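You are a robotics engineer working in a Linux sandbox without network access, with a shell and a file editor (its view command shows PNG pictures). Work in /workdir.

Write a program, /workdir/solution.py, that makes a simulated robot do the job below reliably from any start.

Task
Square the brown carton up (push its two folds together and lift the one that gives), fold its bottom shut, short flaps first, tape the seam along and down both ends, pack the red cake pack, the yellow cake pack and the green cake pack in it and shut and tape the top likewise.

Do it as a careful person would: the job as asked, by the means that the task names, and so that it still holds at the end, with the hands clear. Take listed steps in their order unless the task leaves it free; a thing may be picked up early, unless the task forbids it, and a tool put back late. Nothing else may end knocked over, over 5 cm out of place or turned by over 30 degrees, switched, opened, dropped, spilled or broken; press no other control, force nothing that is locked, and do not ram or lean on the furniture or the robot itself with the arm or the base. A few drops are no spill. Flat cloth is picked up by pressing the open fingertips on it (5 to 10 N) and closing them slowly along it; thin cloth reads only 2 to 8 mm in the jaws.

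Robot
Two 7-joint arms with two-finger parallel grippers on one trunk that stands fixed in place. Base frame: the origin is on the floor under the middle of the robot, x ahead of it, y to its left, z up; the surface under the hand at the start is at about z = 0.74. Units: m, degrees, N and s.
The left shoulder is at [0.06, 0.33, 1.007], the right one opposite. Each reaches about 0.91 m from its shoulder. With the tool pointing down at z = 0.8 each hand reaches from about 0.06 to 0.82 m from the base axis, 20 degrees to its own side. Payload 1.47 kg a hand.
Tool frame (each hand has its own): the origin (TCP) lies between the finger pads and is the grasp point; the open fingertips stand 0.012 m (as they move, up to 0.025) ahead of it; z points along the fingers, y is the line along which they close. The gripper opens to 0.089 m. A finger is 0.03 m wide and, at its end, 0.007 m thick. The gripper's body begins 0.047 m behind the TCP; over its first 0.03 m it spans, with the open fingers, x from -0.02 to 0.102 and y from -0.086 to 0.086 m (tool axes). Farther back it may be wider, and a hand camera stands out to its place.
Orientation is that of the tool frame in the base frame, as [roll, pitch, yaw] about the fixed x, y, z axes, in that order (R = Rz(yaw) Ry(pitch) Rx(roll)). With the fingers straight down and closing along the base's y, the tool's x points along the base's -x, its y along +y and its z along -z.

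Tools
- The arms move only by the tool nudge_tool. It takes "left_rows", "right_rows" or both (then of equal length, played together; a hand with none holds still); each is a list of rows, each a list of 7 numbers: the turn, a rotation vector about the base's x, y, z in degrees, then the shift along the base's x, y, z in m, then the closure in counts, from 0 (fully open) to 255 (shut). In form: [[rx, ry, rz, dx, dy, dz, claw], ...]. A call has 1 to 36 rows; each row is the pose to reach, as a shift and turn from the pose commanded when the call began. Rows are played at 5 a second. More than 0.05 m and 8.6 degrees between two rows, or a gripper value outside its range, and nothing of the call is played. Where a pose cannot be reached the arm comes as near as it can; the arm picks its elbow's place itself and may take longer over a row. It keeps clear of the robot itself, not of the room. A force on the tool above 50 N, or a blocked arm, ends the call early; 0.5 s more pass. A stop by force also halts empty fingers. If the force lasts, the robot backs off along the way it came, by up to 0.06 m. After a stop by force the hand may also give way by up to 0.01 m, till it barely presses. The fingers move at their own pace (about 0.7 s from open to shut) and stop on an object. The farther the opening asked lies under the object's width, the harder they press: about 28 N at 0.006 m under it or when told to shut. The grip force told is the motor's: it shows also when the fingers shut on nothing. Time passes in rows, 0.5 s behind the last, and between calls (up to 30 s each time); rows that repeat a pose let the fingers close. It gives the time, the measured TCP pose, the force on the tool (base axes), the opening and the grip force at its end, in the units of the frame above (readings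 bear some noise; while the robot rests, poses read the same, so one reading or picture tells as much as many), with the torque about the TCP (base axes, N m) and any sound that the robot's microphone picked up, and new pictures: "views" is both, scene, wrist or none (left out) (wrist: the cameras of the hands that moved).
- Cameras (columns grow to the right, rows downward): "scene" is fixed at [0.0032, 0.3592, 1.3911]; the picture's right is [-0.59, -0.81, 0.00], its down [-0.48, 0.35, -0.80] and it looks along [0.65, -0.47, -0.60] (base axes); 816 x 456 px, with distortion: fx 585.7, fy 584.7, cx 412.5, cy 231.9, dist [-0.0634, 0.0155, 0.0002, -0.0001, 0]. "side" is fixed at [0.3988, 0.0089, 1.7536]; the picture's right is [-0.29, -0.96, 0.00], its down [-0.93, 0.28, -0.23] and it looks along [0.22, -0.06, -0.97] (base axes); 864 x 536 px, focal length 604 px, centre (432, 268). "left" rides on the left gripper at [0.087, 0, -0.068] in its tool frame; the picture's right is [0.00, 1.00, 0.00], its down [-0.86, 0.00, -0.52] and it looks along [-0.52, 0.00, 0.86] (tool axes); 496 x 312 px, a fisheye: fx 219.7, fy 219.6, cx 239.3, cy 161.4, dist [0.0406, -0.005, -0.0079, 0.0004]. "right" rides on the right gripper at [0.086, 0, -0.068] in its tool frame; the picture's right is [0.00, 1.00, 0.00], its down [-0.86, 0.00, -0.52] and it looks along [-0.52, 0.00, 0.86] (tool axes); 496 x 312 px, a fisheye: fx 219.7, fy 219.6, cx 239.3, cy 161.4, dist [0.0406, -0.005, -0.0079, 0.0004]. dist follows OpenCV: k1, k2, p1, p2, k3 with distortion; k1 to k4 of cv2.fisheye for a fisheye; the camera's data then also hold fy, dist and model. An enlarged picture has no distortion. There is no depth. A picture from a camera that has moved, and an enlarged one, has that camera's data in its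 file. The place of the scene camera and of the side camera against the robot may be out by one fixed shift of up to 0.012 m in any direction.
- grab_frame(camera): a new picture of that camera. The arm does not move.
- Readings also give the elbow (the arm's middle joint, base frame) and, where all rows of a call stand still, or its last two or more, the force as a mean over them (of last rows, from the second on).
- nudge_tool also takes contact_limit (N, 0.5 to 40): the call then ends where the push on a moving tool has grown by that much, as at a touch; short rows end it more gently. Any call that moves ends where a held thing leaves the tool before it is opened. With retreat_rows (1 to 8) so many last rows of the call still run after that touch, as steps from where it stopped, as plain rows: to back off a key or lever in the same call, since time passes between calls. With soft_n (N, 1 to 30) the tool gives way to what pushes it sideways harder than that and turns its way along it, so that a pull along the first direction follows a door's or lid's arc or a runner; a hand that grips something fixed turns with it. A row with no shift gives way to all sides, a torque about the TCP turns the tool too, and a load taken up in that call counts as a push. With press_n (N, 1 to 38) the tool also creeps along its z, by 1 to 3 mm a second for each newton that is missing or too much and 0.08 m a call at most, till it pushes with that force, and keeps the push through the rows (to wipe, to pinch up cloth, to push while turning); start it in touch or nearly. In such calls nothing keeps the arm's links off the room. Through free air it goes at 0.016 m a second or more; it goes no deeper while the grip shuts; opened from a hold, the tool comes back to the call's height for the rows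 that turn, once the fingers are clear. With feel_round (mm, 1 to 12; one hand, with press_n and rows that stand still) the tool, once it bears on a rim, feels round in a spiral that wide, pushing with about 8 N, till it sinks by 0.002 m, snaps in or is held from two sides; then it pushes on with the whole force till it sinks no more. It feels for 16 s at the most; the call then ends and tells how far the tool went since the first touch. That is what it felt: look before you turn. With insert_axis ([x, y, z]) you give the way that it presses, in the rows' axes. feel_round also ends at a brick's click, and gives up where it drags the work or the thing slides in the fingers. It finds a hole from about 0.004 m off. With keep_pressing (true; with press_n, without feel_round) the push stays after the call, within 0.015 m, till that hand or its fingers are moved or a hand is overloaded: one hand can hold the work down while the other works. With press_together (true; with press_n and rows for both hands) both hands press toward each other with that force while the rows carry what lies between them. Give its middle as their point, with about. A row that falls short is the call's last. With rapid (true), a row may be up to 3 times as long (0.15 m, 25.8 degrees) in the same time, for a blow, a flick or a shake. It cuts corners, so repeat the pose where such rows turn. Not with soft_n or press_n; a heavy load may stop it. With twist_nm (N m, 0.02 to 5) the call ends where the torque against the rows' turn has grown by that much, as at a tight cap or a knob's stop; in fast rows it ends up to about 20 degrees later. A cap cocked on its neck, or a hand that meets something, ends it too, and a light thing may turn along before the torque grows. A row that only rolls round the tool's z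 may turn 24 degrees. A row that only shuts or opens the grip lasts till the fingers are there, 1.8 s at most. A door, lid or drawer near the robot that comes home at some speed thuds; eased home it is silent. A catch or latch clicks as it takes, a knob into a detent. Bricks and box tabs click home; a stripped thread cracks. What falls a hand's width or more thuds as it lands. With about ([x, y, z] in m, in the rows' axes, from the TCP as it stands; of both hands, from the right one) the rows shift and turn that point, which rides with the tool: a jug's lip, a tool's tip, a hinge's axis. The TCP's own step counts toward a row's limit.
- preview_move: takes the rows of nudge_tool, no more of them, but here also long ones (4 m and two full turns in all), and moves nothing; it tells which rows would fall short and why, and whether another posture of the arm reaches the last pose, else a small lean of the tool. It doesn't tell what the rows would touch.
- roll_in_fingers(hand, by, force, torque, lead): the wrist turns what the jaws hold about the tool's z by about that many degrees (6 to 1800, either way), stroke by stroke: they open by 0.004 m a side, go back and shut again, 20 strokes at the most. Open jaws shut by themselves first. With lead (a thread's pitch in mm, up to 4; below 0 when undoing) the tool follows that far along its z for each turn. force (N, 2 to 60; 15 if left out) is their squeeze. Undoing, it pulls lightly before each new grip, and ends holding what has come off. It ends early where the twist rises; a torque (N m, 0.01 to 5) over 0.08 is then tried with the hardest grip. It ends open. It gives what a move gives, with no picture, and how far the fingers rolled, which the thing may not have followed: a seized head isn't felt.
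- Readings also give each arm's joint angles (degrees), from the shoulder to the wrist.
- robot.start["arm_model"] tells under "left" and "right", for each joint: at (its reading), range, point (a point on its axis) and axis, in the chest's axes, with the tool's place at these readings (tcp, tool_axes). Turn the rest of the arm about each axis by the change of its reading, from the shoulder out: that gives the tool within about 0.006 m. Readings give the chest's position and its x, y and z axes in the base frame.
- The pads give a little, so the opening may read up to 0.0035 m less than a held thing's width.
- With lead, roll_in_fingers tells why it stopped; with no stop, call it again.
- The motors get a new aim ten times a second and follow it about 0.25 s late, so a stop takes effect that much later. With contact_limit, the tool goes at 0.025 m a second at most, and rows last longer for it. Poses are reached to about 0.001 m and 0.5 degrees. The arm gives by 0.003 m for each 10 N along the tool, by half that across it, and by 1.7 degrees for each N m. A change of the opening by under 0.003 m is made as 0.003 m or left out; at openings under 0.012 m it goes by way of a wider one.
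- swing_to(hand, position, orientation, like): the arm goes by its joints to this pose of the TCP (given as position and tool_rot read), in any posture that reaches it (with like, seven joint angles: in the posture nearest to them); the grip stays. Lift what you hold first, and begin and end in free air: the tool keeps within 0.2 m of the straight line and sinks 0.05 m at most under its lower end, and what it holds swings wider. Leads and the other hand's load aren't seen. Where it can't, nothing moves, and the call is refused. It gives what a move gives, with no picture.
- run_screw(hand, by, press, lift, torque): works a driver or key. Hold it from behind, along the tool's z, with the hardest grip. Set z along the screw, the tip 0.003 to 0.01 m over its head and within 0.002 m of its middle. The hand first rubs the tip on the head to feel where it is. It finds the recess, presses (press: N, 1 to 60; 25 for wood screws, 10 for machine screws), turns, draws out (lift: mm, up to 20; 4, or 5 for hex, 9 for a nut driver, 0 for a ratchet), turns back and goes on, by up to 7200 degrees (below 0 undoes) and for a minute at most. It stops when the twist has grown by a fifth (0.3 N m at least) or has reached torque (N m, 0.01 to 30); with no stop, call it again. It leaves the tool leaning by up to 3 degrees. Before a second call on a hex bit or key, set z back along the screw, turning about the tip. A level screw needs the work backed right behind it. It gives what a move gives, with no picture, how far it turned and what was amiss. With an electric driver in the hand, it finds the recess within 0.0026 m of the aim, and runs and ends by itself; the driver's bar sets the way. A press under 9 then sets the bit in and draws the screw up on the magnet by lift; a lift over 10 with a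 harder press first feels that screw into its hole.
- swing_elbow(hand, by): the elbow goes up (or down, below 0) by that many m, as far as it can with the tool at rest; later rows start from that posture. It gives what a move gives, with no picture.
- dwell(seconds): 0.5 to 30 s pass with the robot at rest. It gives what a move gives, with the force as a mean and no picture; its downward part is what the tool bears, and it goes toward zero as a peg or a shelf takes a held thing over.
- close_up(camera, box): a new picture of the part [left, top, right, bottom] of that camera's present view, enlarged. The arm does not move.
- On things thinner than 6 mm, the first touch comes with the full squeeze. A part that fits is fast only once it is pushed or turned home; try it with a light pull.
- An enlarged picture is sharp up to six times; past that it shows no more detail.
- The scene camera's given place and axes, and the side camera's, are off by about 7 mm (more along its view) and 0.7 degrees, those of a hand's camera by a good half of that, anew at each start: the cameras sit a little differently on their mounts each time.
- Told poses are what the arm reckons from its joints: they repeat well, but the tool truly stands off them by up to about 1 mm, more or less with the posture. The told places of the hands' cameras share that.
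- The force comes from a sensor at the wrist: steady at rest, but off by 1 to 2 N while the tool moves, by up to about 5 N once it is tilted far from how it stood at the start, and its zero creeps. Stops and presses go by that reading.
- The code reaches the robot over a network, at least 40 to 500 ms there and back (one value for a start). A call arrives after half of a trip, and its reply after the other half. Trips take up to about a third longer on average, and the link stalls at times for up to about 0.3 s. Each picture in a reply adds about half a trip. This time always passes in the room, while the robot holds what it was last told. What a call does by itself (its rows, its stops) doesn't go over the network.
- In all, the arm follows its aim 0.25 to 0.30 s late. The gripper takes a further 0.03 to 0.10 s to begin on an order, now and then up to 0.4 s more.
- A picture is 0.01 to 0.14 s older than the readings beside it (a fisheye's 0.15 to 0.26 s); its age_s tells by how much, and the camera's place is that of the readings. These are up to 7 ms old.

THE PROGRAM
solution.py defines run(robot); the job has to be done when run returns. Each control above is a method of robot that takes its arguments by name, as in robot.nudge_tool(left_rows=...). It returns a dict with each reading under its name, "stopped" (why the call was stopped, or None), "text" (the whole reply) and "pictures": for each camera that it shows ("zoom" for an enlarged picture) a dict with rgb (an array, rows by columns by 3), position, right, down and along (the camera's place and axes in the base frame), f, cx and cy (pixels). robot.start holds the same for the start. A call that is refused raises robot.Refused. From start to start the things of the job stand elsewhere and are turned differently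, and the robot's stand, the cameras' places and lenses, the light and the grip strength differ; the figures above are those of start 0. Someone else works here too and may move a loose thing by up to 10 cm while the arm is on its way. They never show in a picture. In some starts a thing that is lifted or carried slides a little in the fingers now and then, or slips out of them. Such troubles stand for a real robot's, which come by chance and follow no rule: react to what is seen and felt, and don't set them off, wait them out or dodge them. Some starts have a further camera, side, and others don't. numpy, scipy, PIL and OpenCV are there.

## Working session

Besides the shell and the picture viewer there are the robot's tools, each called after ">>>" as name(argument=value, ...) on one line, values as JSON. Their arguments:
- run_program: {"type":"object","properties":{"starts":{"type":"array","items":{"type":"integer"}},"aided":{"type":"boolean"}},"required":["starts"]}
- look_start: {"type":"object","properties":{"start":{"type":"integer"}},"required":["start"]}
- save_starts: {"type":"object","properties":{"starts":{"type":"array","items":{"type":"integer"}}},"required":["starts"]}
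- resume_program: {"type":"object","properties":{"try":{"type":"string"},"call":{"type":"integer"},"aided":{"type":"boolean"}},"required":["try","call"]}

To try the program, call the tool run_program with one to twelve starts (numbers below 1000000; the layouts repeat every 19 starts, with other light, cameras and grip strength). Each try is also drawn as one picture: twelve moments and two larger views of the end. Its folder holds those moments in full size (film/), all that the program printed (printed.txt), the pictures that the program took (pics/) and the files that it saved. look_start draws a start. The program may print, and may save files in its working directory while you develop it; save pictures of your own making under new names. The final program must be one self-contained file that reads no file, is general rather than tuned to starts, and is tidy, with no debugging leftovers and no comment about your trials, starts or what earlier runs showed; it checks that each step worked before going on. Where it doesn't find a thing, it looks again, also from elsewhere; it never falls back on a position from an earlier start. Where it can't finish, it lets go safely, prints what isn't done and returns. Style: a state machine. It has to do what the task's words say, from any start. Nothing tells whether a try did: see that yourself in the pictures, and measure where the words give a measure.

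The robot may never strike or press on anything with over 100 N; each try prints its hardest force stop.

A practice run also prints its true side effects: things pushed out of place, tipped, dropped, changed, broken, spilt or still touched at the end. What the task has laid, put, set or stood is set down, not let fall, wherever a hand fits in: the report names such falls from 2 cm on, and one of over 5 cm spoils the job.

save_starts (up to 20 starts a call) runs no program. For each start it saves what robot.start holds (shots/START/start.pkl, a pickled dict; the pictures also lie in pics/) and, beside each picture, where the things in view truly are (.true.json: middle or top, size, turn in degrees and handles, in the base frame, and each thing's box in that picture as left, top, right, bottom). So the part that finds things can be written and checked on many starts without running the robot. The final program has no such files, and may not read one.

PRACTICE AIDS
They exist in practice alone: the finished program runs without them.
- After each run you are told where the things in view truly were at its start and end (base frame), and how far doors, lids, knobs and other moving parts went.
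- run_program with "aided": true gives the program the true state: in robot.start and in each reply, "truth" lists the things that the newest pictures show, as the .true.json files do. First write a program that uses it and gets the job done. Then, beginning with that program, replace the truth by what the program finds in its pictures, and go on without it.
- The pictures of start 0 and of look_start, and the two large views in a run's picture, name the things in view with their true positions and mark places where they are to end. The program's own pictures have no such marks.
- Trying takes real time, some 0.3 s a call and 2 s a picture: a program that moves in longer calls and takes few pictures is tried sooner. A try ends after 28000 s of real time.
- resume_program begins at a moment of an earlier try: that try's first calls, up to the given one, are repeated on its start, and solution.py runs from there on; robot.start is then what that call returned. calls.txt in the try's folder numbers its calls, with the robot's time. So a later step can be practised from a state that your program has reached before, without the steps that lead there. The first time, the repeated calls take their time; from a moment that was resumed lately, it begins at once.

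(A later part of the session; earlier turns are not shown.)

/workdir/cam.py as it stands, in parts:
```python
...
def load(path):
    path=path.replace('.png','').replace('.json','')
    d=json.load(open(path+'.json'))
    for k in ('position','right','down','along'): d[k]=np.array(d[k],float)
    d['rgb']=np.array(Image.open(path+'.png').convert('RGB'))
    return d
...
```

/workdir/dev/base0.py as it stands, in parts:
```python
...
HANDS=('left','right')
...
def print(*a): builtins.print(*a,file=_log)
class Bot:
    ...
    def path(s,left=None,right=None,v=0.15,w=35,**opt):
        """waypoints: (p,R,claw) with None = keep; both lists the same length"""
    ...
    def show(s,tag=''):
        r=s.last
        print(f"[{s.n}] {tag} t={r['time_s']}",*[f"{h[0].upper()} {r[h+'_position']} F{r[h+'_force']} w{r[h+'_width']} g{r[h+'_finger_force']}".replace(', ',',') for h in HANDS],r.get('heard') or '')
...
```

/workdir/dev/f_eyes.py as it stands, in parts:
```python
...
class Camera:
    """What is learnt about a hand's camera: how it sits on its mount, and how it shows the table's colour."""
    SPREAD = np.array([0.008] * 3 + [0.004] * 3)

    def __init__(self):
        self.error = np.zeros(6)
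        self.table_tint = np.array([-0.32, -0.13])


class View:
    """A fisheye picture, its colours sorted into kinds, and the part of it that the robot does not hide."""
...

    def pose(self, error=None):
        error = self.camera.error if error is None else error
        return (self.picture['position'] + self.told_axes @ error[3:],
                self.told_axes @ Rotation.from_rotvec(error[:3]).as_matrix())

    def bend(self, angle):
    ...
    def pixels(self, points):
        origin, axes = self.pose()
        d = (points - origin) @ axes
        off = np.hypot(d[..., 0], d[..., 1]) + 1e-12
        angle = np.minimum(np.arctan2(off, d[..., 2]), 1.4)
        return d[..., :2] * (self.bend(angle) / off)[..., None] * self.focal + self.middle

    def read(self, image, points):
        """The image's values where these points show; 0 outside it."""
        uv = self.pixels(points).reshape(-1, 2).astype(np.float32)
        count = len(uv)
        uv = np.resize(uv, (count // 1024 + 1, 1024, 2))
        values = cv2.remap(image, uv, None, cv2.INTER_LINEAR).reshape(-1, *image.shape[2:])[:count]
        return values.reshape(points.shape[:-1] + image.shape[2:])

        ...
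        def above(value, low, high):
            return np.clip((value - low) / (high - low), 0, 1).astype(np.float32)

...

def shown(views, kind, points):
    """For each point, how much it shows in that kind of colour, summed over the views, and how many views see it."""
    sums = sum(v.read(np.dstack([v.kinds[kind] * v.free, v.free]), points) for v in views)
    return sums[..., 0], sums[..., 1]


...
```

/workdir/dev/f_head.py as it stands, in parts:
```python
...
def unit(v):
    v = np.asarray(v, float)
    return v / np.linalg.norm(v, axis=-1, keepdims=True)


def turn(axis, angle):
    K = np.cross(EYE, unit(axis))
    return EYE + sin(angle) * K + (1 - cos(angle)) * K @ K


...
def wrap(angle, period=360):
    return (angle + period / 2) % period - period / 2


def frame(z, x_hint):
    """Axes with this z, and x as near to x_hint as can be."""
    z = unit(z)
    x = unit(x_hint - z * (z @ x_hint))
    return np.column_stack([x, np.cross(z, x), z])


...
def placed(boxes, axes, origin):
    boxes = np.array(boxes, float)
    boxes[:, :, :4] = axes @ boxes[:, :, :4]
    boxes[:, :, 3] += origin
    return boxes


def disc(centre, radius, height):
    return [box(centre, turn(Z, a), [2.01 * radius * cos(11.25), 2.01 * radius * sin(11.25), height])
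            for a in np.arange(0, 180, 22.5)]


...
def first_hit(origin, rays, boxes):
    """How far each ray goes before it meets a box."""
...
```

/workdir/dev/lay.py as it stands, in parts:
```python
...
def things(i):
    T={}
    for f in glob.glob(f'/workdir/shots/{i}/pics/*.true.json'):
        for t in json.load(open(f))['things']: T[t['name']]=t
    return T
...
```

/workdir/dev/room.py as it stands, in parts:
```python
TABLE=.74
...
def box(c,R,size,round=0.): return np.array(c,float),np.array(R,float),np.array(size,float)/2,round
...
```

View /workdir/v/a.png

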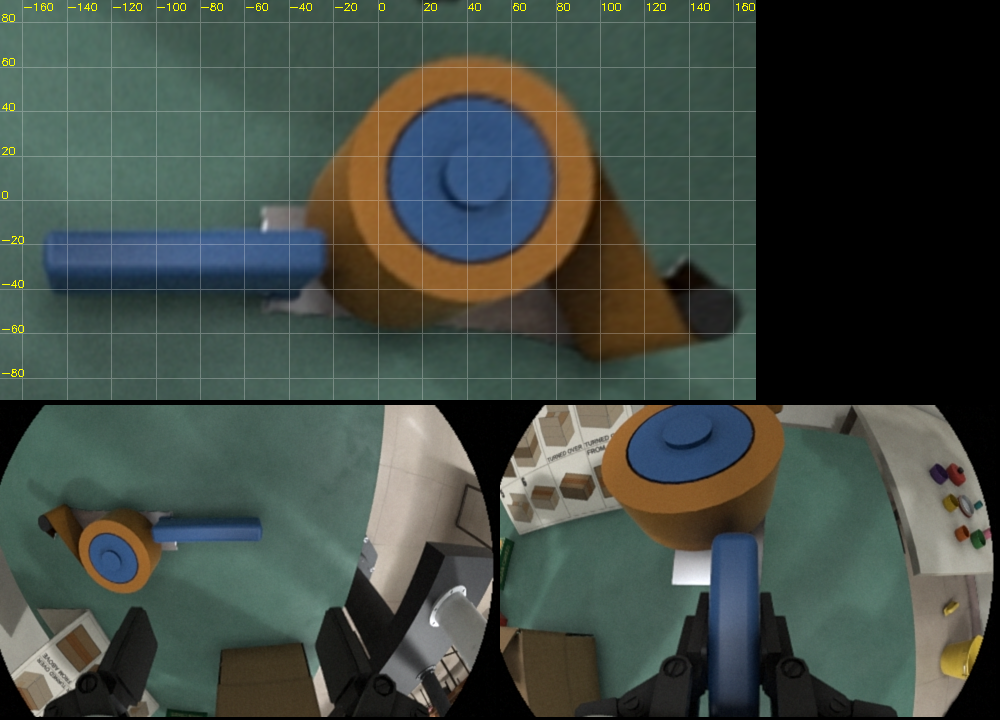

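```bash
cd /workdir && python3 - <<'E'
s=open('dev/f_eyes.py').read()
s=s[:s.index('def shown(views')]
s=s.replace('''    SPREAD = np.array([0.008] * 3 + [0.004] * 3)

    def __init__(self):
        self.error = np.zeros(6)
''','''    spread = np.array([0.007] * 3 + [0.004] * 3)

    def __init__(self):
        self.numbers = np.zeros(6)
''').replace('''    def pose(self, error=None):
        error = self.camera.error if error is None else error
        return (self.picture['position'] + self.told_axes @ error[3:],
                self.told_axes @ Rotation.from_rotvec(error[:3]).as_matrix())
''','''    def pose(self):
        twist, shift = np.split(self.camera.numbers, 2)
        return self.picture['position'] + self.told_axes @ shift, self.told_axes @ Rotation.from_rotvec(twist).as_matrix()
''')
s+='''    def edges(self, kind, points, outward, reach):
        """How many pixels outward from each point that kind of colour ends, whether it does, and whether it could show."""
        steps = np.arange(-reach - 4, reach + 5)
        pixel = np.linalg.norm(points - self.pose()[0], axis=1) / self.focal[0]
        lines = points[:, None] + steps[:, None] * (outward * pixel[:, None])[:, None]
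        colour, free = self.read(self.kinds[kind], lines), self.read(self.free, lines) > 0.99
        windows = np.lib.stride_tricks.sliding_window_view
        drop = windows(colour, 9, 1) @ np.array([1, 2, 2, 1, 0, -1, -2, -2, -1]) / 6 * windows(free, 9, 1).all(-1)
        best = (drop * (1 - 0.3 * np.abs(steps[4:-4]) / reach)).argmax(1)
        each = np.arange(len(points))
        rgb = windows(self.read(self.rgb, lines), 7, 1)[each, best + 1]
        inner, outer = rgb[..., 0], rgb[..., -1]
        share = np.einsum('nck,nc->nk', rgb[..., 1:-1] - outer[..., None], inner - outer)
        share = np.clip(share / (((inner - outer) ** 2).sum(1, keepdims=True) + 1e-6), 0, 1)
        place = best - reach - 2.5 + share.sum(1)
        return place * pixel, drop[each, best] > 0.35, free[:, reach:reach + 9].all(1)


class Plan:
    """Views laid together as maps from above."""
    CELL = 0.005
    XS, YS = np.arange(0.1, 1.25, CELL), np.arange(-0.95, 0.75, CELL)

    def __init__(self, views):
        self.views, self.maps = views, {}

    def map(self, kind, height):
        """How much each place at this height shows in that kind of colour; a half where no view shows it."""
        if (kind, height) not in self.maps:
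            points = np.stack(np.broadcast_arrays(self.XS[:, None], self.YS, TABLE + height), -1)
            sums = sum(v.read(np.dstack([v.kinds[kind] * v.free, v.free]), points) for v in self.views)
            self.maps[kind, height] = (sums[..., 0] + 0.02) / (sums[..., 1] + 0.05)
        return self.maps[kind, height]

    def table(self):
        """The outline of the table top."""
        top = cv2.morphologyEx((self.map('table', 0) > 0.6).astype(np.uint8), cv2.MORPH_OPEN, np.ones((5, 5)))
        _, labels, stats, _ = cv2.connectedComponentsWithStats(top)
        rows, columns = np.nonzero(labels == 1 + stats[1:, cv2.CC_STAT_AREA].argmax())
        return cv2.convexHull(np.column_stack([self.XS[rows], self.YS[columns]]).astype(np.float32))

    def candidates(self, thing, table, count=3):
        """Places and yaws on the table where the thing's pattern of colours fits best."""
        on_table = np.zeros((len(self.XS), len(self.YS)), np.uint8)
        cv2.fillConvexPoly(on_table, np.rint((table - [self.XS[0], self.YS[0]])[..., ::-1] / self.CELL).astype(np.int32), 1)
        cells = int(max(np.abs(patch[2]).max() for patch in thing.pattern()) * 1.25 / self.CELL) + 1
        x, y = np.mgrid[-cells:cells + 1, -cells:cells + 1] * self.CELL
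        scores = np.zeros((len(thing.yaws), *on_table.shape), np.float32)
        for score, yaw in zip(scores, thing.yaws):
            u, v = x * cos(yaw) + y * sin(yaw), y * cos(yaw) - x * sin(yaw)
            for kind, height, (u0, u1, v0, v1), weight in thing.pattern():
                patch = (u0 < u) & (u < u1) & (v0 < v) & (v < v1)
                score += weight * cv2.filter2D(self.map(kind, height), -1, patch / patch.sum())
        scores *= on_table
        found = []
        for _ in range(count):
            k, i, j = np.unravel_index(scores.argmax(), scores.shape)
            found.append((scores[k, i, j], [self.XS[i], self.YS[j], thing.yaws[k]]))
            scores[np.abs(wrap(thing.yaws - thing.yaws[k], thing.period)) < 25, max(i - 5, 0):i + 6, max(j - 5, 0):j + 6] = 0
        return [place for score, place in found if score > 0.7 * found[0][0]]


class Thing:
    """A model made of boxes, each with its kind of colour. Its numbers begin with x, y and yaw."""
    spread = np.array([0.05, 0.05, 20])
    yaws, period = np.arange(-180, 0, 6), 180

    def __init__(self, *numbers):
        self.numbers = np.array(numbers, float)
        self.quality = self.seen = 0
        self.kinds = np.array([kind for kind, _ in self.parts()])
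        self.marks = np.array([[i, axis, *np.insert(signs, axis, (2 * k + 1) / count - 1)]
                               for i, (kind, b) in enumerate(self.parts()) if kind
                               for axis, count in enumerate(np.rint(b[:, 4] / 0.006).astype(int))
                               for signs in itertools.product((-1.0, 1.0), repeat=2) for k in range(count)])

    def parts(self):
        """Kinds of colour and boxes, in its own frame. A box without a kind only hides what is behind it."""
        raise NotImplementedError

    def pattern(self):
        """What it shows from above: kinds of colour, heights, rectangles in its own frame, and weights."""
        raise NotImplementedError

    def pose(self):
        return turn(Z, self.numbers[2]), np.array([*self.numbers[:2], TABLE])

    def boxes(self):
        return placed([b for _, b in self.parts()], *self.pose())

    def mark_points(self, boxes, which):
        """Places along the boxes' edges, and the directions of those edges."""
        marks = self.marks[which]
        b = boxes[marks[:, 0].astype(int)]
        return (b[:, :, 3] + np.einsum('nij,nj->ni', b[:, :, :3], marks[:, 2:] * b[:, :, 4]),
                b[np.arange(len(b)), :, marks[:, 1].astype(int)])

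    def sight(self, view, others, reach):
        """Which marks lie on an outline found in the view, the planes through the camera in which it was found,
        and how many marks should show."""
        boxes, (eye, axes) = self.boxes(), view.pose()
        chosen, planes, due = [np.zeros(0, int)], [np.zeros((0, 3))], 0
        for kind in sorted(set(self.kinds) - {''}):
            which = np.flatnonzero(self.kinds[self.marks[:, 0].astype(int)] == kind)
            points, along = self.mark_points(boxes, which)
            across = np.cross(along, unit(points - eye))
            slanted, across = np.linalg.norm(across, axis=1) > 0.3, unit(across + 1e-9)
            hits = np.isfinite([first_hit(eye, unit(points + s * across - eye), boxes[self.kinds == kind])
                                for s in (-0.006, -0.0015, 0.0015, 0.006)])
            side = (np.array([1, 1, -1, -1]) @ hits / 2).astype(int) * slanted
            which, points, along, outward = (a[side != 0] for a in (which, points, along, across * side[:, None]))
            hiding = [*others, *boxes[self.kinds != kind]]
            clear = np.all([first_hit(eye, unit(points + s * outward - eye), hiding) > np.linalg.norm(points - eye, axis=1) - 0.006
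                            for s in (-0.004, 0.004)], axis=0)
            if clear.any():
                offset, found, shows = view.edges(kind, points, outward, reach)
                chosen.append(which[found & clear])
                planes.append((unit(np.cross(along, points + offset[:, None] * outward - eye)) @ axes)[found & clear])
                due += (shows & clear).sum()
        return np.concatenate(chosen), np.concatenate(planes), due


def adjust(things, views, others, reaches=(20, 12, 6, 3, 3), cameras=()):
    """Change the numbers of the things, and of the cameras, till the outlines lie on the edges in the views."""
    owners = [*things, *cameras]
    first, spread = (np.concatenate([getattr(o, name) for o in owners]) for name in ('numbers', 'spread'))
    cuts = np.cumsum([len(o.numbers) for o in owners])[:-1]

    def misses(change):
        for owner, numbers in zip(owners, np.split(first + change * spread, cuts)):
            owner.numbers = numbers
        poses, found = [v.pose() for v in views], []
        for thing, sights in zip(things, sightings):
            boxes = thing.boxes()
            found.append(np.concatenate([v.focal[0] * (unit(thing.mark_points(boxes, which)[0] - eye) @ axes * planes).sum(1)
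                                         for v, (eye, axes), (which, planes, _) in zip(views, poses, sights)]))
        return found

    change, one = np.zeros(len(first)), np.eye(len(first))
    for reach in reaches:
        sightings = [[t.sight(v, [*others, *(b for u in things if u is not t for b in u.boxes())], reach) for v in views]
                     for t in things]
        miss = np.concatenate(misses(change))
        slope = np.array([np.concatenate(misses(change + 0.01 * e)) - miss for e in one]) / 0.01
        step = 0 * change
        for scale in (1, 0.5, 0.3, 0.2, 0.2):
            weighted = slope * 0.5 / (1 + ((miss + step @ slope) / (scale * reach)) ** 2)
            step = np.linalg.solve(weighted @ slope.T + one, -weighted @ miss - change)
        change = change + step
        left = misses(change)
    for thing, sights, miss in zip(things, sightings, left):
        thing.seen = sum(due for _, _, due in sights)
        thing.quality = (np.abs(miss) < 1.5).sum() / (thing.seen + 5)


def locate(thing, views, others, table, reach=9.0):
    """Fit the thing where it was, and wherever else within reach of there it seems to be; the best fit stays."""
    was, fits = thing.numbers, []
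    places = [p for p in Plan(views).candidates(thing, table) if np.hypot(*(p[:2] - was[:2])) < reach]
    for x, y, yaw in [was[:3], *places]:
        thing.numbers = np.array([x, y, was[2] + wrap(yaw - was[2], thing.period), *was[3:]])
        adjust([thing], views, others)
        fits.append((thing.quality, thing.seen, thing.numbers))
    thing.quality, thing.seen, thing.numbers = max(fits, key=lambda fit: fit[0] * min(fit[1], 40) ** 0.5)


class Pack(Thing):
    def __init__(self, colour, *numbers):
        self.colour, self.size, self.floor = colour, PACK, 0.0
        super().__init__(*numbers)

    def parts(self):
        return [('pack', box([0, 0, self.floor + self.size[2] / 2], EYE, self.size))]

    def pattern(self):
        (u, v), top = self.size[:2] / 2, self.floor + self.size[2]
        return [(self.colour, top, (-u, u, -v, v), 1), (self.colour, self.floor, (-u, u, -v, v), 0.5),
                ('pack', top, (-u, u, -v, v), 0.5), (self.colour, top, (-u - 0.03, u + 0.03, -v - 0.03, v + 0.03), -0.5)]


class Gun(Thing):
    """The tape gun on its side: x runs along the handle toward the roller, z along the roll's axle."""
    yaws, period = np.arange(-180, 180, 6), 360
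    MIDDLE, ROLLER, ROLLER_RADIUS = 0.029, np.array([0.140, -0.049, 0.029]), 0.014

    def parts(self):
        return [('blue', box([-0.0915, -0.0175, 0.029], EYE, [0.123, 0.022, 0.028])),
                *(('blue', b) for b in disc([0.033, 0.01, 0.053], 0.0365, 0.002)),
                *(('tape', b) for b in disc([0.033, 0.01, 0.029], 0.0525, 0.048)),
                ('', box([0.115, -0.042, 0.027], EYE, [0.078, 0.042, 0.05]))]

    def pattern(self):
        return [('blue', 0.04, (-0.15, -0.03, -0.029, -0.006), 1), ('blue', 0.053, (0.005, 0.061, -0.018, 0.038), 1),
                ('tape', 0.053, (-0.02, 0.086, -0.043, 0.063), 1)]


class Leaflet(Thing):
    """A leaning board; its origin is the middle of its lower edge."""
    period = 360

    def parts(self):
        slope = turn(X, 63)
        return [('white', box(slope @ [0, 0.1485, -0.001], slope, [0.42, 0.297, 0.002])),
                ('', box([0, 0.165, 0.125], EYE, [0.40, 0.055, 0.25]))]

    def pattern(self):
        return [('white', 0, (-0.2, 0.2, 0, 0.03), 1), ('table', 0, (-0.2, 0.2, 0, 0.05), -1),
                ('table', 0, (-0.21, 0.21, -0.03, 0), 0.7),
                ('table', 0, (-0.25, -0.215, -0.02, 0.02), 0.3), ('table', 0, (0.215, 0.25, -0.02, 0.02), 0.3)]


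class Carton(Thing):
    """The carton, lying or standing. Its own x runs along its length, its own y toward its far or upper end.

    Its numbers: x and y of its middle when square, yaw, the angle between its walls, and how far the left, right, near
    and far flaps of that end are folded in. The flaps of the other end are open or shut."""

    def __init__(self, standing, other_end_shut, x, y, yaw, squareness=90, flaps=(0, 0, 0, 0), give=(3, 3)):
        self.standing, self.other_end_shut = standing, other_end_shut
        self.spread = np.array([0.05, 0.05, 20, give[0], *np.broadcast_to(give[1], 4)])
        super().__init__(x, y, yaw, squareness, *flaps)

    def pose(self):
        height = LONG_HINGE + (BOARD / 2 if self.other_end_shut else FLAP) if self.standing else WIDTH / 2 + BOARD
        return turn(Z, self.numbers[2]) @ turn(X, 90 * self.standing), np.array([*self.numbers[:2], TABLE + height])

    def parts(self):
        return [('carton', b) for b in self.boards(self.numbers[4:])]

    def boards(self, flaps):
        """Four walls, four flaps of the other end, and four flaps at these angles."""
        side = np.array([cos(self.numbers[3]), 0, sin(self.numbers[3])])
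        middle, walls, shut, folded = (side - Z) * WIDTH / 2, [], [], []
        for at, along, angle in zip((-X * LENGTH, X * LENGTH, side * WIDTH, -side * WIDTH), (-side, side, -X, X), flaps):
            short = abs(at[0]) == LENGTH
            width, hinge = (WIDTH, SHORT_HINGE) if short else (LENGTH, LONG_HINGE)
            axes = np.column_stack([along, Y, np.cross(along, Y)])
            centre = middle + at / 2 - axes[:, 2] * BOARD / 2
            walls.append(box(centre, axes, [width + BOARD, 2 * hinge + BOARD, BOARD]))
            for end, fold, found in ((-1, 90 * self.other_end_shut, shut), (1, angle, folded)):
                tilted = axes @ turn(X, end * fold)
                found.append(box(centre + end * (hinge * Y + FLAP / 2 * tilted[:, 1]), tilted, [width - 0.006 * short, FLAP, BOARD]))
        return walls + shut + folded

    def pattern(self):
        u, v, shear = LENGTH / 2, LONG_HINGE + FLAP, WIDTH * cos(self.numbers[3])
        if self.standing:
            return [('card', h, (-u, u, -WIDTH / 2, WIDTH / 2), 1) for h in (0, self.pose()[1][2] - TABLE + LONG_HINGE)]
        near = -LONG_HINGE if self.other_end_shut else -v
        return [('card', 0.003, (-u, u, near, v), 1),
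                ('card', 0.006 + WIDTH * sin(self.numbers[3]), (shear - u, shear + u, near, v), 1),
                ('card', 0.003, (-u - 0.03, u + max(shear, 0) + 0.03, near - 0.03, v + 0.03), -0.5)]
'''
open('dev/f_eyes.py','w').write(s)
E
cat > dev/f_arm.py <<'E'


# ---------------------------------------------------------------------------------------------- arms

def opening(claw):
    return max(0.0888 - 0.000346 * claw, 0.0)


def fingertip(claw):
    """How far the fingertips stand ahead of the TCP."""
    return np.interp(claw, [0, 95, 140], [0.012, 0.022, 0.0245])


def hand_balls(claw):
    """Balls (x, y, z, radius) that stand for a hand, in its tool frame; the first FINGERS of them are the fingers."""
    half, tip = opening(claw) / 2, fingertip(claw)
    wide, back = (np.interp(half, [0, 0.028, 0.044], values) for values in ([0.036, 0.061, 0.07], [0.052, 0.057, 0.068]))
    paired = [(-0.007, half + 0.003, tip - 0.008, 0.008), (0.007, half + 0.003, tip - 0.008, 0.008),
              (0, half + 0.002, tip - 0.035, 0.015), (0, wide, -back, 0.018), (0, (half + wide) / 2, -0.035, 0.015),
              (0, 0.031, -0.068, 0.022), (0, 0.024, -0.098, 0.029), (0, 0.018, -0.13, 0.035)]
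    single = [(0, 0, -0.068, 0.022), (0, 0, -0.17, 0.043), (0, 0, -0.21, 0.043), (0, 0, -0.25, 0.043),
              (-0.034, 0, -0.1, 0.025), (0.087, 0, -0.068, 0.023), (0.058, 0, -0.105, 0.018)]
    return np.array([(x, s * y, z, r) for x, y, z, r in paired for s in (-1, 1)] + single)


FINGERS = 6


class Arm:
    """The kinematics of one arm, for many postures at once."""

    def __init__(self, start, hand):
        model, chest, origin = start['arm_model'][hand], np.array(start['chest axes']).T, np.array(start['chest position'])
        self.at, (self.low, self.high) = np.array(model['at']), np.array(model['range'], float).T
        self.points, self.axes = np.array(model['point']) @ chest.T + origin, unit(np.array(model['axis']) @ chest.T)
        self.tcp = chest @ model['tcp'] + origin
        self.tool = Rotation.from_matrix(chest @ np.array(model['tool_axes']).T).as_matrix()
        self.crosses = np.array([np.cross(EYE, a) for a in self.axes])
        self.shoulder = self.points[1]
        q = np.random.default_rng(0).uniform(self.low, self.high, (8000, 7))
        joints = self.forward(q)[2]
        self.seeds = q[(joints[:, 3, 2] > 1.1) & (joints[:, 3, 0] > 0) & (joints[:, 5, 0] > 0.15) & (q[:, 3] > 60)]

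    def forward(self, q):
        """The TCP, the tool's axes, and the joints' places and axes."""
        q = np.radians(np.atleast_2d(q) - self.at)[:, :, None, None]
        R, shift, joints, axes = np.tile(EYE, (len(q), 1, 1)), 0, [], []
        for i, K in enumerate(self.crosses):
            joints.append(R @ self.points[i] + shift)
            axes.append(R @ self.axes[i])
            R = R @ (EYE + np.sin(q[:, i]) * K + (1 - np.cos(q[:, i])) * (K @ K))
            shift = joints[-1] - R @ self.points[i]
        return R @ self.tcp + shift, R @ self.tool, np.stack(joints, 1), np.stack(axes, 1)

    def solve(self, p, R, q, steps=30):
        """Postures near to q for these poses, and by how much they miss them."""
        q, low, high = np.array(np.atleast_2d(q), float), self.low + 3, self.high - 3
        for left in range(steps, -1, -1):
            tcp, tool, joints, axes = self.forward(q)
            miss = np.hstack([p - tcp, 0.25 * Rotation.from_matrix(R @ tool.transpose(0, 2, 1)).as_rotvec()])
            error = np.linalg.norm(miss, axis=1)
            if left == 0 or error.max() < 2e-4:
                return q, error
            moves = np.concatenate([np.cross(axes, tcp[:, None] - joints), 0.25 * axes], 2)
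            for _ in range(2):
                damped = moves.transpose(0, 2, 1) @ moves + (1e-5 + 0.05 * error ** 2)[:, None, None] * np.eye(6)
                step = (moves @ np.linalg.solve(damped, miss[..., None]))[..., 0]
                moves = moves * ~(((q <= low) & (step < 0)) | ((q >= high) & (step > 0)))[..., None]
            q = np.clip(q + np.degrees(step / np.maximum(2 * np.abs(step).max(1, keepdims=True), 1)), low, high)

    def balls(self, q, claw, load=()):
        """Balls for the hand, for what it holds, and for the arm (the wrist last but two, the elbow last)."""
        tcp, tool, joints, _ = self.forward(q)
        own = np.array([*hand_balls(claw), *load])
        elbow, wrist = joints[:, 3], joints[:, 5]
        links = [((wrist + tcp - 0.247 * tool[:, :, 2]) / 2, 0.05), (0.75 * wrist + 0.25 * elbow, 0.052),
                 ((wrist + elbow) / 2, 0.055), (0.25 * wrist + 0.75 * elbow, 0.065), (wrist, 0.062),
                 ((elbow + self.shoulder) / 2, 0.075), (elbow, 0.075)]
        centres = np.concatenate([tcp[:, None] + own[:, :3] @ tool.transpose(0, 2, 1), np.stack([c for c, _ in links], 1)], 1)
        return np.dstack([centres, np.tile([*own[:, 3], *(r for _, r in links)], (len(tcp), 1))])
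E
cat > dev/p0.py <<'E'
import pickle,sys,time,json,glob
for f in ('f_head','f_eyes','f_arm'): exec(open(f'/workdir/dev/{f}.py').read())
sys.path.insert(0,'/workdir/dev');from lay import things
np.set_printoptions(precision=3,suppress=True,linewidth=170)
def draw(view,things,others=(),scale=1):
    im=cv2.resize(view.picture['rgb'],None,fx=scale,fy=scale,interpolation=cv2.INTER_CUBIC);im=(im*(0.55+0.45*cv2.resize(view.free,None,fx=scale,fy=scale))[...,None]).astype(np.uint8)
    for t in things:
        B=t.boxes();P=t.mark_points(B,np.arange(len(t.marks)))[0]
        w,_,_=t.sight(view,others,3)
        for k,u in enumerate(view.pixels(P)):
            c=tuple(int(x) for x in np.clip((u+.5)*scale-.5,-9,9999).round())
            cv2.circle(im,c,1 if k in w else 0,(255,255,0) if k in w else (255,0,255),-1)
    return im
def save(ims,cols,f='/workdir/v/a.png'):
    ims=list(ims)+[0*ims[0]]*(-len(ims)%cols)
    cv2.imwrite(f,np.vstack([np.hstack(ims[i:i+cols]) for i in range(0,len(ims),cols)])[...,::-1])
E
cat > dev/p1.py <<'E'
exec(open('/workdir/dev/p0.py').read())
ims=[];out={}
for i in map(int,sys.argv[1:]) if sys.argv[1:] else range(19):
    t0=time.time()
    S=pickle.load(open(f'/workdir/shots/{i}/start.pkl','rb'));T=things(i)
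    A={h:Arm(S,h) for h in HANDS};balls=np.vstack([A[h].balls(S[h+'_joint angles'],0)[0] for h in HANDS])
    cams={h:Camera() for h in HANDS};V=[View(S['pictures'][h],cams[h],balls) for h in HANDS]
    table=Plan(V).table()
    W={'brown carton':Carton(False,False,0,0,-90,2,give=(0,0)),**{c+' cake pack':Pack(c,0,0,-90) for c in PACKS},'blue tape gun':Gun(0,0,0),'leaflet':Leaflet(0,0,-90)}
    O=[]
    for n,t in W.items(): locate(t,V,O,table);O+=list(t.boxes())
    adjust(list(W.values())[:5],V,W['leaflet'].boxes(),(6,4,3,3),list(cams.values()))
    line=f'{i:2d} x{table[...,0].min():.2f}'
    for n,t in W.items():
        line+=f' | {n[0]} q{t.quality:.2f}/{t.seen}'
        if n in T and n!='leaflet': line+=' %.0f,%.0f,%.0f'%(*(1000*(t.numbers[:2]-T[n]['centre'][:2])),wrap(t.numbers[2]-T[n]['yaw'],t.period))
        else: line+=' (%.2f,%.2f,%.0f)'%tuple(t.numbers)
    print(line,'%.0fs'%(time.time()-t0));out[i]=({n:t.numbers for n,t in W.items()},table)
    ims+=[draw(v,W.values()) for v in V]
save(ims[:6],2)
if not sys.argv[1:]: pickle.dump(out,open('/workdir/v/layouts.pkl','wb'))
E
python3 dev/p1.py 0 9 11
```

```text
 0 x0.37 | b q0.96/295 -2,-6,-0 | r q0.89/77 -1,-2,-0 | y q0.93/76 -0,-1,0 | g q0.86/60 -0,-3,-1 | b q0.90/81 (0.69,-0.49,-0) | l q0.80/148 (0.83,-0.13,-84) 4sTraceback (most recent call last):
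  File "/workdir/dev/p1.py", line 17, in <module>
    else: line+=' (%.2f,%.2f,%.0f)'%tuple(t.numbers)
                ~~~~~~~~~~~~~~~~~~~^~~~~~~~~~~~~~~~~
TypeError: not all arguments converted during string formatting
```

```bash
cd /workdir && sed -i "s/%tuple(t.numbers)/%tuple(t.numbers[:3])/" dev/p1.py && python3 dev/p1.py
```

```text
 0 x0.37 | b q0.96/295 -2,-6,-0 | r q0.89/77 -1,-2,-0 | y q0.93/76 -0,-1,0 | g q0.86/60 -0,-3,-1 | b q0.90/81 (0.69,-0.49,-0) | l q0.80/148 (0.83,-0.13,-84) 4s
 1 x0.37 | b q0.92/300 0,-1,-1 | r q0.93/77 -2,1,1 | y q0.93/79 -1,-0,0 | g q0.70/45 -2,3,3 | b q0.82/111 (0.64,-0.57,20) | l q0.80/163 (0.85,-0.27,-84) 4s
 2 x0.32 | b q0.92/312 1,3,-0 | r q0.92/86 -2,5,0 | y q0.93/76 -1,5,-0 | g q0.95/82 1,3,-1 | b q0.89/109 (0.60,-0.46,-18) | l q0.51/84 (0.87,-0.44,-51) 4s
 3 x0.32 | b q0.28/324 8,-2,-7 | r q0.82/39 -5,-1,1 | y q0.55/24 419,-421,-34 | g q0.17/1 272,-536,19 | b q0.83/118 (0.65,-0.58,-1) | l q0.79/112 (0.81,-0.15,-91) 4s
 4 x0.42 | b q1.01/299 3,-8,0 | r q0.00/3 651,-590,24 | y q0.00/0 548,-661,44 | g q0.00/0 364,-621,60 | b q0.71/92 (0.76,-0.50,22) | l q0.55/134 (0.86,-0.06,-91) 4s
 5 x0.28 | b q0.96/334 4,-1,-0 | r q0.91/75 4,1,-0 | y q0.94/82 4,2,-0 | g q0.86/78 5,-0,-1 | b q0.14/30 (0.30,0.52,31) | l q0.64/155 (0.77,-0.03,-94) 4s
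 6 x0.43 | b q0.95/352 (0.60,-0.11,-108) | r q0.93/69 5,0,0 | y q0.95/90 5,0,0 | g q0.79/80 4,-0,-0 | b q0.86/228 6,-1,-1 | l q0.66/94 (0.88,-0.22,-76) 4s
 7 x0.41 | b q0.97/307 -7,-1,-1 | r q0.94/83 -7,2,-0 | y q0.92/70 -6,3,-0 | g q0.59/54 -7,-2,-4 | b q0.90/104 (0.61,-0.49,-16) | l q0.70/127 (0.85,-0.18,-89) 4s
 8 x0.37 | b q0.91/379 2,-2,-1 | r q0.95/93 1,1,0 | y q0.92/78 0,0,-0 | g q0.75/39 -2,-1,0 | b q0.82/181 (0.63,-0.62,-26) | l q0.81/160 (0.75,-0.24,-94) 4s
 9 x0.37 | b q0.99/292 (0.69,-0.05,-88) | r q0.93/80 -2,1,-0 | y q0.93/70 -2,0,-0 | g q0.88/76 -4,-1,0 | b q0.80/150 (0.69,-0.51,-17) | l q0.70/130 (0.85,-0.13,-86) 4s
10 x0.32 | b q0.94/320 1,-1,-1 | r q0.30/58 1,-10,25 | y q0.74/103 -2,1,-0 | g q0.44/13 417,-653,-32 | b q0.89/154 2,1,-0 | l q0.67/92 (0.83,-0.85,-187) 4s
11 x0.31 | b q0.94/338 -6,-2,-1 | r q0.94/82 -10,1,0 | y q0.97/62 -9,0,0 | g q0.82/84 -9,-1,0 | b q0.82/180 (0.63,-0.60,18) | l q0.65/142 (0.81,-0.25,-94) 4s
12 x0.32 | b q0.96/386 -1,-3,-0 | r q0.87/70 -3,1,-0 | y q0.94/84 -2,1,0 | g q0.71/67 -3,-2,-1 | b q0.94/144 (0.53,-0.59,-0) | l q0.91/119 (0.78,-0.26,-88) 4s
13 x0.43 | b q0.93/263 0,0,-0 | r q0.92/86 -1,0,0 | y q0.96/91 -1,-0,-0 | g q0.86/83 -1,-0,1 | b q0.88/103 3,-1,-0 | l q0.82/84 (0.88,-0.23,-98) 4s
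14 x0.47 | b q0.95/255 -1,-3,-0 | r q0.94/76 -1,1,-0 | y q0.94/74 -1,-1,0 | g q0.72/41 -4,-1,2 | b q0.80/158 (0.67,-0.46,21) | l q0.82/126 (0.93,-0.20,-107) 4s
15 x0.37 | b q0.93/259 1,-4,-1 | r q0.88/84 -0,-2,-1 | y q0.91/75 0,-1,-1 | g q0.72/45 0,-4,-0 | b q0.87/84 (0.66,-0.56,-1) | l q0.72/150 (0.80,-0.36,-89) 4s
16 x0.37 | b q0.92/332 -0,-1,0 | r q0.93/100 -3,1,1 | y q0.92/69 -3,2,0 | g q0.84/38 -5,2,1 | b q0.86/148 (0.58,-0.48,-14) | l q0.82/148 (0.83,-0.20,-91) 4s
17 x0.28 | b q0.95/402 2,-1,-0 | r q0.90/87 2,1,-1 | y q0.92/84 2,-0,-0 | g q0.73/68 -1,-1,3 | b q0.88/165 (0.52,-0.44,19) | l q0.70/148 (0.74,-0.09,-90) 4s
18 x0.47 | b q0.42/306 -25,77,1 | r q0.94/81 -2,1,-0 | y q0.93/53 -1,1,-1 | g q0.81/70 -3,1,1 | b q0.00/0 -677,544,-1 | l q0.83/60 (1.19,0.23,-89) 4s
```

View /workdir/v/a.png

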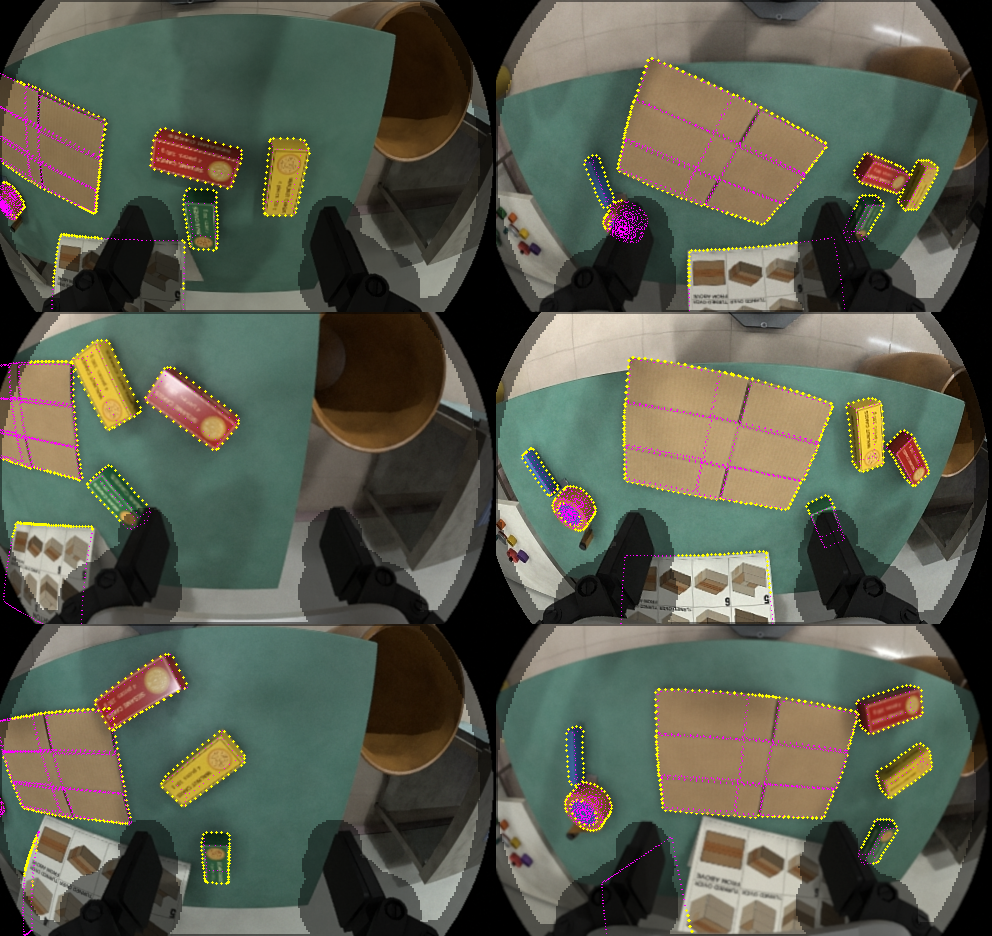

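```bash
cd /workdir && sed -i 's/(sums\[..., 0\] + 0.02) \/ (sums\[..., 1\] + 0.05)/(sums[..., 0] + 0.01) \/ (sums[..., 1] + 0.05)/; s/a half where no view shows it/a fifth where no view shows it/' dev/f_eyes.py && sed -i 's/save(ims\[:6\],2)/save(ims[:8],2)/' dev/p1.py && python3 dev/p1.py 3 4 10 18
```

```text
 3 x0.32 | b q0.29/324 6,-1,-6 | r q0.81/38 -6,-1,1 | y q0.72/27 216,-650,27 | g q0.50/25 115,-267,-15 | b q0.77/86 (0.65,-0.58,-1) | l q0.77/136 (0.81,-0.15,-91) 4s
 4 x0.42 | b q1.01/298 3,-7,0 | r q0.16/32 341,-967,-73 | y q0.60/10 224,-681,55 | g q0.32/36 -24,-982,-59 | b q0.70/83 (0.76,-0.50,21) | l q0.55/134 (0.86,-0.06,-91) 4s
10 x0.32 | b q0.95/321 1,-1,-1 | r q0.26/57 4,-8,26 | y q0.76/102 -2,2,-0 | g q0.70/22 298,-988,26 | b q0.89/154 2,0,-0 | l q0.61/71 (0.83,-0.86,-190) 4s
18 x0.47 | b q0.42/306 -25,77,1 | r q0.94/81 -2,1,-0 | y q0.93/53 -1,1,-1 | g q0.81/70 -3,1,1 | b q0.09/110 -130,981,43 | l q0.68/86 (1.19,0.14,-89) 4s
```

View /workdir/v/a.png

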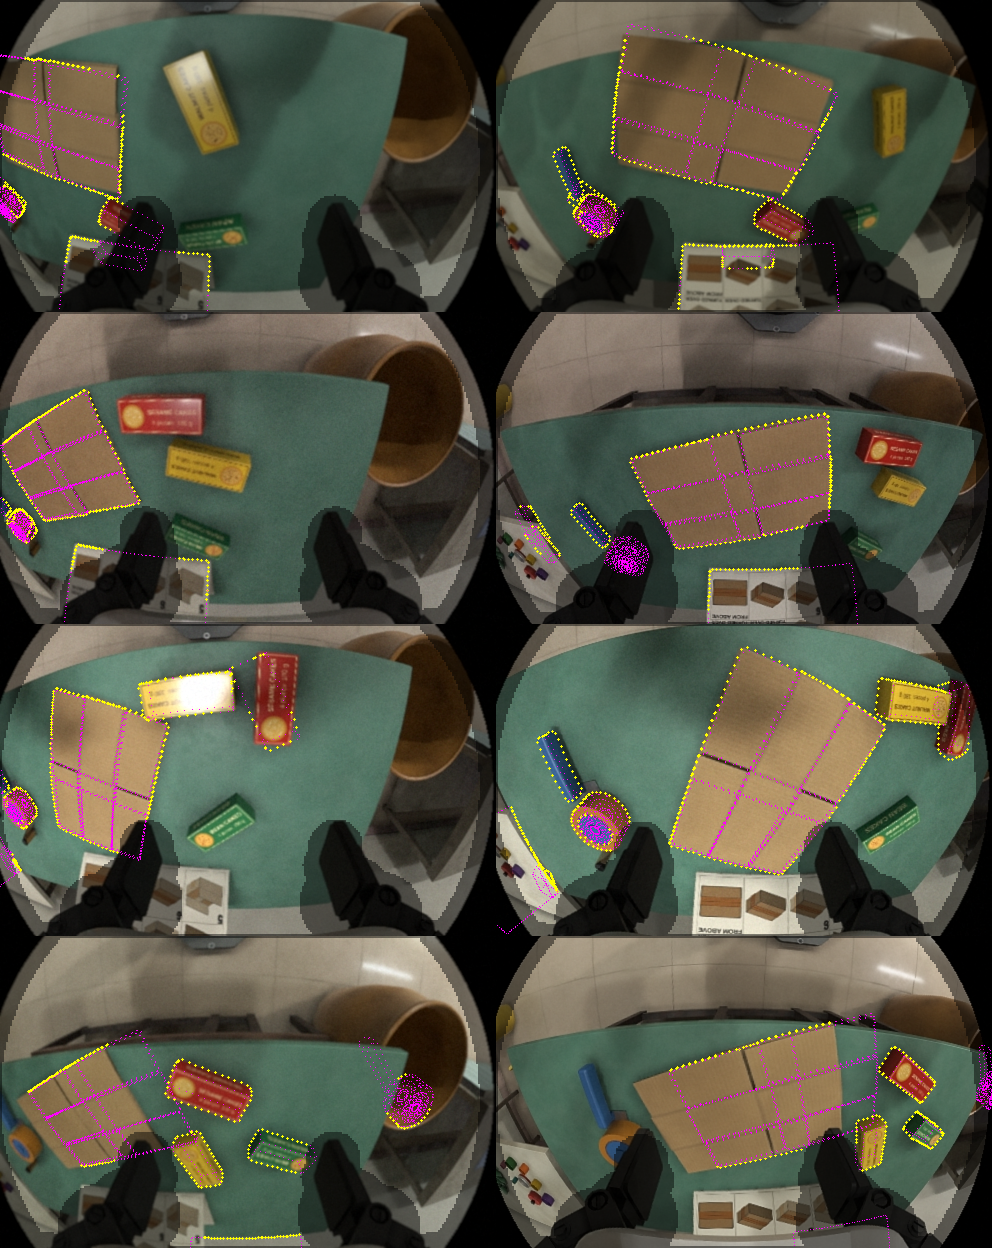

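```bash
cd /workdir && cat > dev/p2.py <<'E'
exec(open('/workdir/dev/p0.py').read())
ims=[]
for i in map(int,sys.argv[1:]):
    S=pickle.load(open(f'/workdir/shots/{i}/start.pkl','rb'));T=things(i)
    A={h:Arm(S,h) for h in HANDS};balls=np.vstack([A[h].balls(S[h+'_joint angles'],0)[0] for h in HANDS])
    cams={h:Camera() for h in HANDS};V=[View(S['pictures'][h],cams[h],balls) for h in HANDS]
    P=Plan(V);t=P.table();print(i,[c.table_tint for c in cams.values()],t.min(0),t.max(0))
    for ks in (('card','table','blue'),('red','green','yellow'),('tape','pack','white')):
        ims.append((np.dstack([P.map(k,.02) for k in ks])*255).astype(np.uint8))
save(ims,3)
E
python3 dev/p2.py 3 4 10 18
```

```text
3 [array([-0.315, -0.145], dtype=float32), array([-0.297, -0.189], dtype=float32)] [[ 0.325 -0.91 ]] [[ 1.02  -0.115]]
4 [array([-0.265, -0.129], dtype=float32), array([-0.281, -0.114], dtype=float32)] [[ 0.42 -0.81]] [[ 1.135 -0.015]]
10 [array([-0.286, -0.136], dtype=float32), array([-0.298, -0.144], dtype=float32)] [[ 0.32 -0.86]] [[1.06 0.16]]
18 [array([-0.317, -0.172], dtype=float32), array([-0.298, -0.17 ], dtype=float32)] [[ 0.465 -0.12 ]] [[1.185 0.445]]
```

View /workdir/v/a.png

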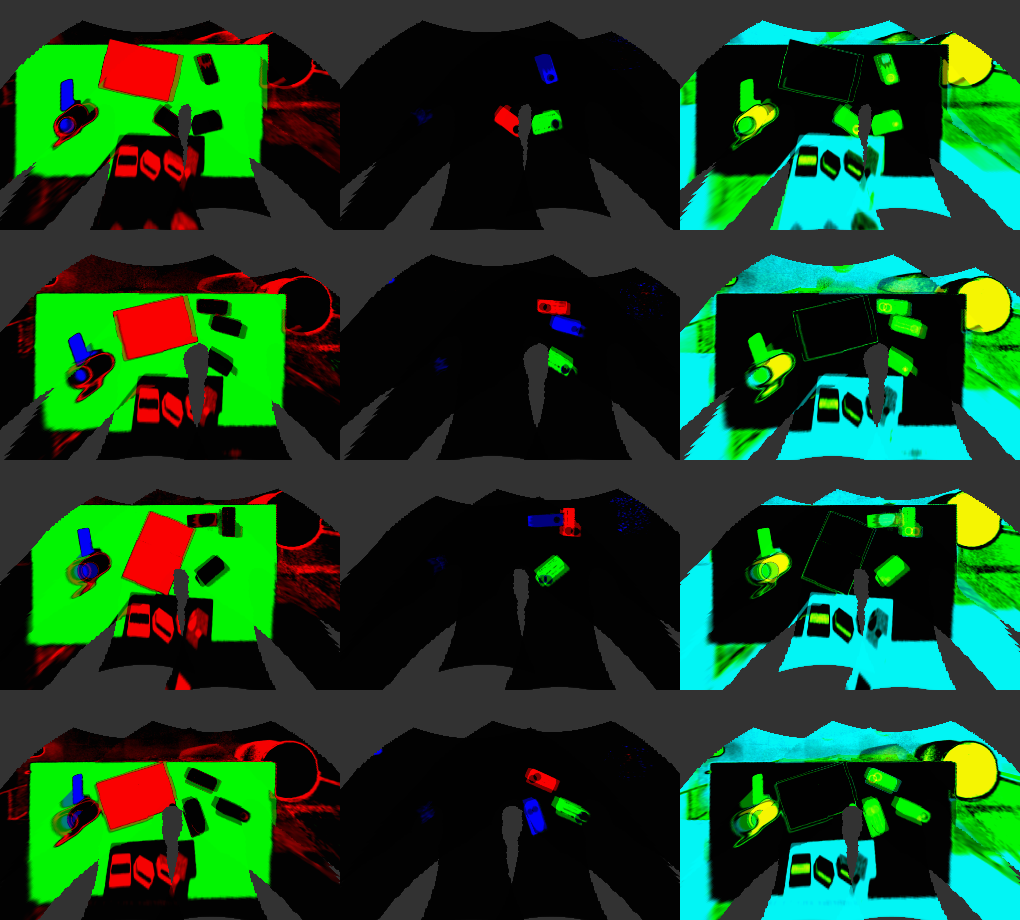

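```bash
cd /workdir && python3 - <<'E'
s=open('dev/f_eyes.py').read()
s=s.replace('''        rows, columns = np.nonzero(labels == 1 + stats[1:, cv2.CC_STAT_AREA].argmax())
''','''        rows, columns = np.nonzero(top * (stats[labels, cv2.CC_STAT_AREA] > 0.03 * top.sum()))
''')
open('dev/f_eyes.py','w').write(s)
E
python3 dev/p1.py | cut -c1-200
```

```text
 0 x0.37 | b q0.96/295 -2,-6,-0 | r q0.89/77 -1,-2,-0 | y q0.93/76 -0,-1,0 | g q0.88/60 -0,-3,-1 | b q0.88/81 (0.69,-0.50,-0) | l q0.80/148 (0.83,-0.13,-84) 4s
 1 x0.37 | b q0.92/300 0,-1,-1 | r q0.93/77 -2,1,1 | y q0.93/79 -1,0,0 | g q0.70/45 -2,3,3 | b q0.82/111 (0.64,-0.57,20) | l q0.80/163 (0.85,-0.27,-84) 4s
 2 x0.32 | b q0.92/312 1,3,-0 | r q0.92/86 -2,5,0 | y q0.93/76 -1,5,-0 | g q0.95/82 1,3,-1 | b q0.89/109 (0.60,-0.46,-18) | l q0.51/84 (0.87,-0.44,-51) 4s
 3 x0.32 | b q0.94/359 -0,-3,-1 | r q0.84/44 -0,-2,0 | y q0.93/81 -1,-0,-0 | g q0.86/51 -1,-2,1 | b q0.85/112 (0.65,-0.58,-0) | l q0.69/135 (0.81,-0.15,-91) 4s
 4 x0.42 | b q0.96/299 3,-3,-0 | r q0.90/76 1,-1,1 | y q0.89/77 1,-2,-0 | g q0.69/43 -2,-2,-2 | b q0.72/85 (0.76,-0.50,21) | l q0.55/134 (0.86,-0.06,-91) 4s
 5 x0.28 | b q0.96/332 4,-1,-0 | r q0.91/75 4,2,-0 | y q0.94/82 4,2,-0 | g q0.87/78 5,0,-1 | b q0.77/110 (0.47,-0.51,14) | l q0.64/155 (0.77,-0.03,-94) 4s
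 6 x0.43 | b q0.95/352 (0.60,-0.11,-108) | r q0.93/69 5,0,0 | y q0.95/90 5,0,0 | g q0.79/80 4,-0,-0 | b q0.86/228 6,-1,-1 | l q0.66/94 (0.88,-0.22,-76) 4s
 7 x0.41 | b q0.97/307 -7,-1,-1 | r q0.94/83 -7,2,-0 | y q0.92/70 -6,3,-0 | g q0.59/53 -7,-2,-5 | b q0.90/104 (0.61,-0.49,-16) | l q0.70/127 (0.85,-0.18,-89) 4s
 8 x0.37 | b q0.91/379 2,-2,-1 | r q0.95/93 1,1,0 | y q0.92/78 0,0,-0 | g q0.75/39 -2,-1,0 | b q0.82/181 (0.63,-0.62,-26) | l q0.81/160 (0.75,-0.24,-94) 4s
 9 x0.37 | b q0.99/292 (0.69,-0.05,-88) | r q0.93/80 -2,1,-0 | y q0.93/70 -2,0,-0 | g q0.89/76 -4,-2,0 | b q0.80/150 (0.69,-0.51,-17) | l q0.70/130 (0.85,-0.13,-86) 4s
10 x0.32 | b q0.94/321 1,-0,-1 | r q0.84/53 -1,4,-0 | y q0.74/104 -1,2,-0 | g q0.77/76 -0,3,0 | b q0.89/160 2,2,-1 | l q0.74/136 (0.80,-0.10,-95) 4s
11 x0.31 | b q0.94/338 -6,-2,-1 | r q0.94/82 -10,1,0 | y q0.97/62 -9,0,0 | g q0.82/84 -9,-1,0 | b q0.82/180 (0.63,-0.60,18) | l q0.65/142 (0.81,-0.25,-94) 4s
12 x0.32 | b q0.96/386 -1,-3,-0 | r q0.87/70 -3,1,-0 | y q0.94/84 -2,1,0 | g q0.71/67 -3,-2,-1 | b q0.94/144 (0.53,-0.59,-0) | l q0.91/119 (0.78,-0.26,-88) 4s
13 x0.41 | b q0.93/263 0,0,-0 | r q0.92/86 -1,0,0 | y q0.96/91 -1,-0,-0 | g q0.85/83 -1,-0,1 | b q0.88/103 3,-1,-0 | l q0.83/72 (1.12,0.12,-90) 4s
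14 x0.47 | b q0.95/255 -1,-3,-0 | r q0.94/76 -1,1,-0 | y q0.94/74 -1,-1,0 | g q0.72/41 -4,-1,2 | b q0.80/158 (0.67,-0.46,21) | l q0.82/126 (0.93,-0.20,-107) 4s
15 x0.37 | b q0.93/259 1,-4,-1 | r q0.88/84 -0,-2,-1 | y q0.91/75 0,-1,-0 | g q0.72/45 0,-4,-0 | b q0.87/84 (0.66,-0.56,-1) | l q0.72/150 (0.80,-0.36,-89) 4s
16 x0.37 | b q0.92/332 -0,-1,0 | r q0.93/100 -3,1,1 | y q0.92/69 -3,2,0 | g q0.84/38 -5,2,1 | b q0.86/148 (0.58,-0.48,-14) | l q0.82/148 (0.83,-0.20,-91) 4s
17 x0.28 | b q0.95/402 2,-1,-0 | r q0.90/87 2,1,-1 | y q0.92/84 2,-0,-0 | g q0.73/68 -1,-1,3 | b q0.88/165 (0.52,-0.44,19) | l q0.70/148 (0.74,-0.09,-90) 4s
18 x0.47 | b q0.93/291 -0,1,0 | r q0.94/84 -2,2,-0 | y q0.94/64 -1,1,-1 | g q0.84/70 -3,1,1 | b q0.86/149 3,-1,-0 | l q0.78/111 (0.88,-0.19,-88) 4s
```

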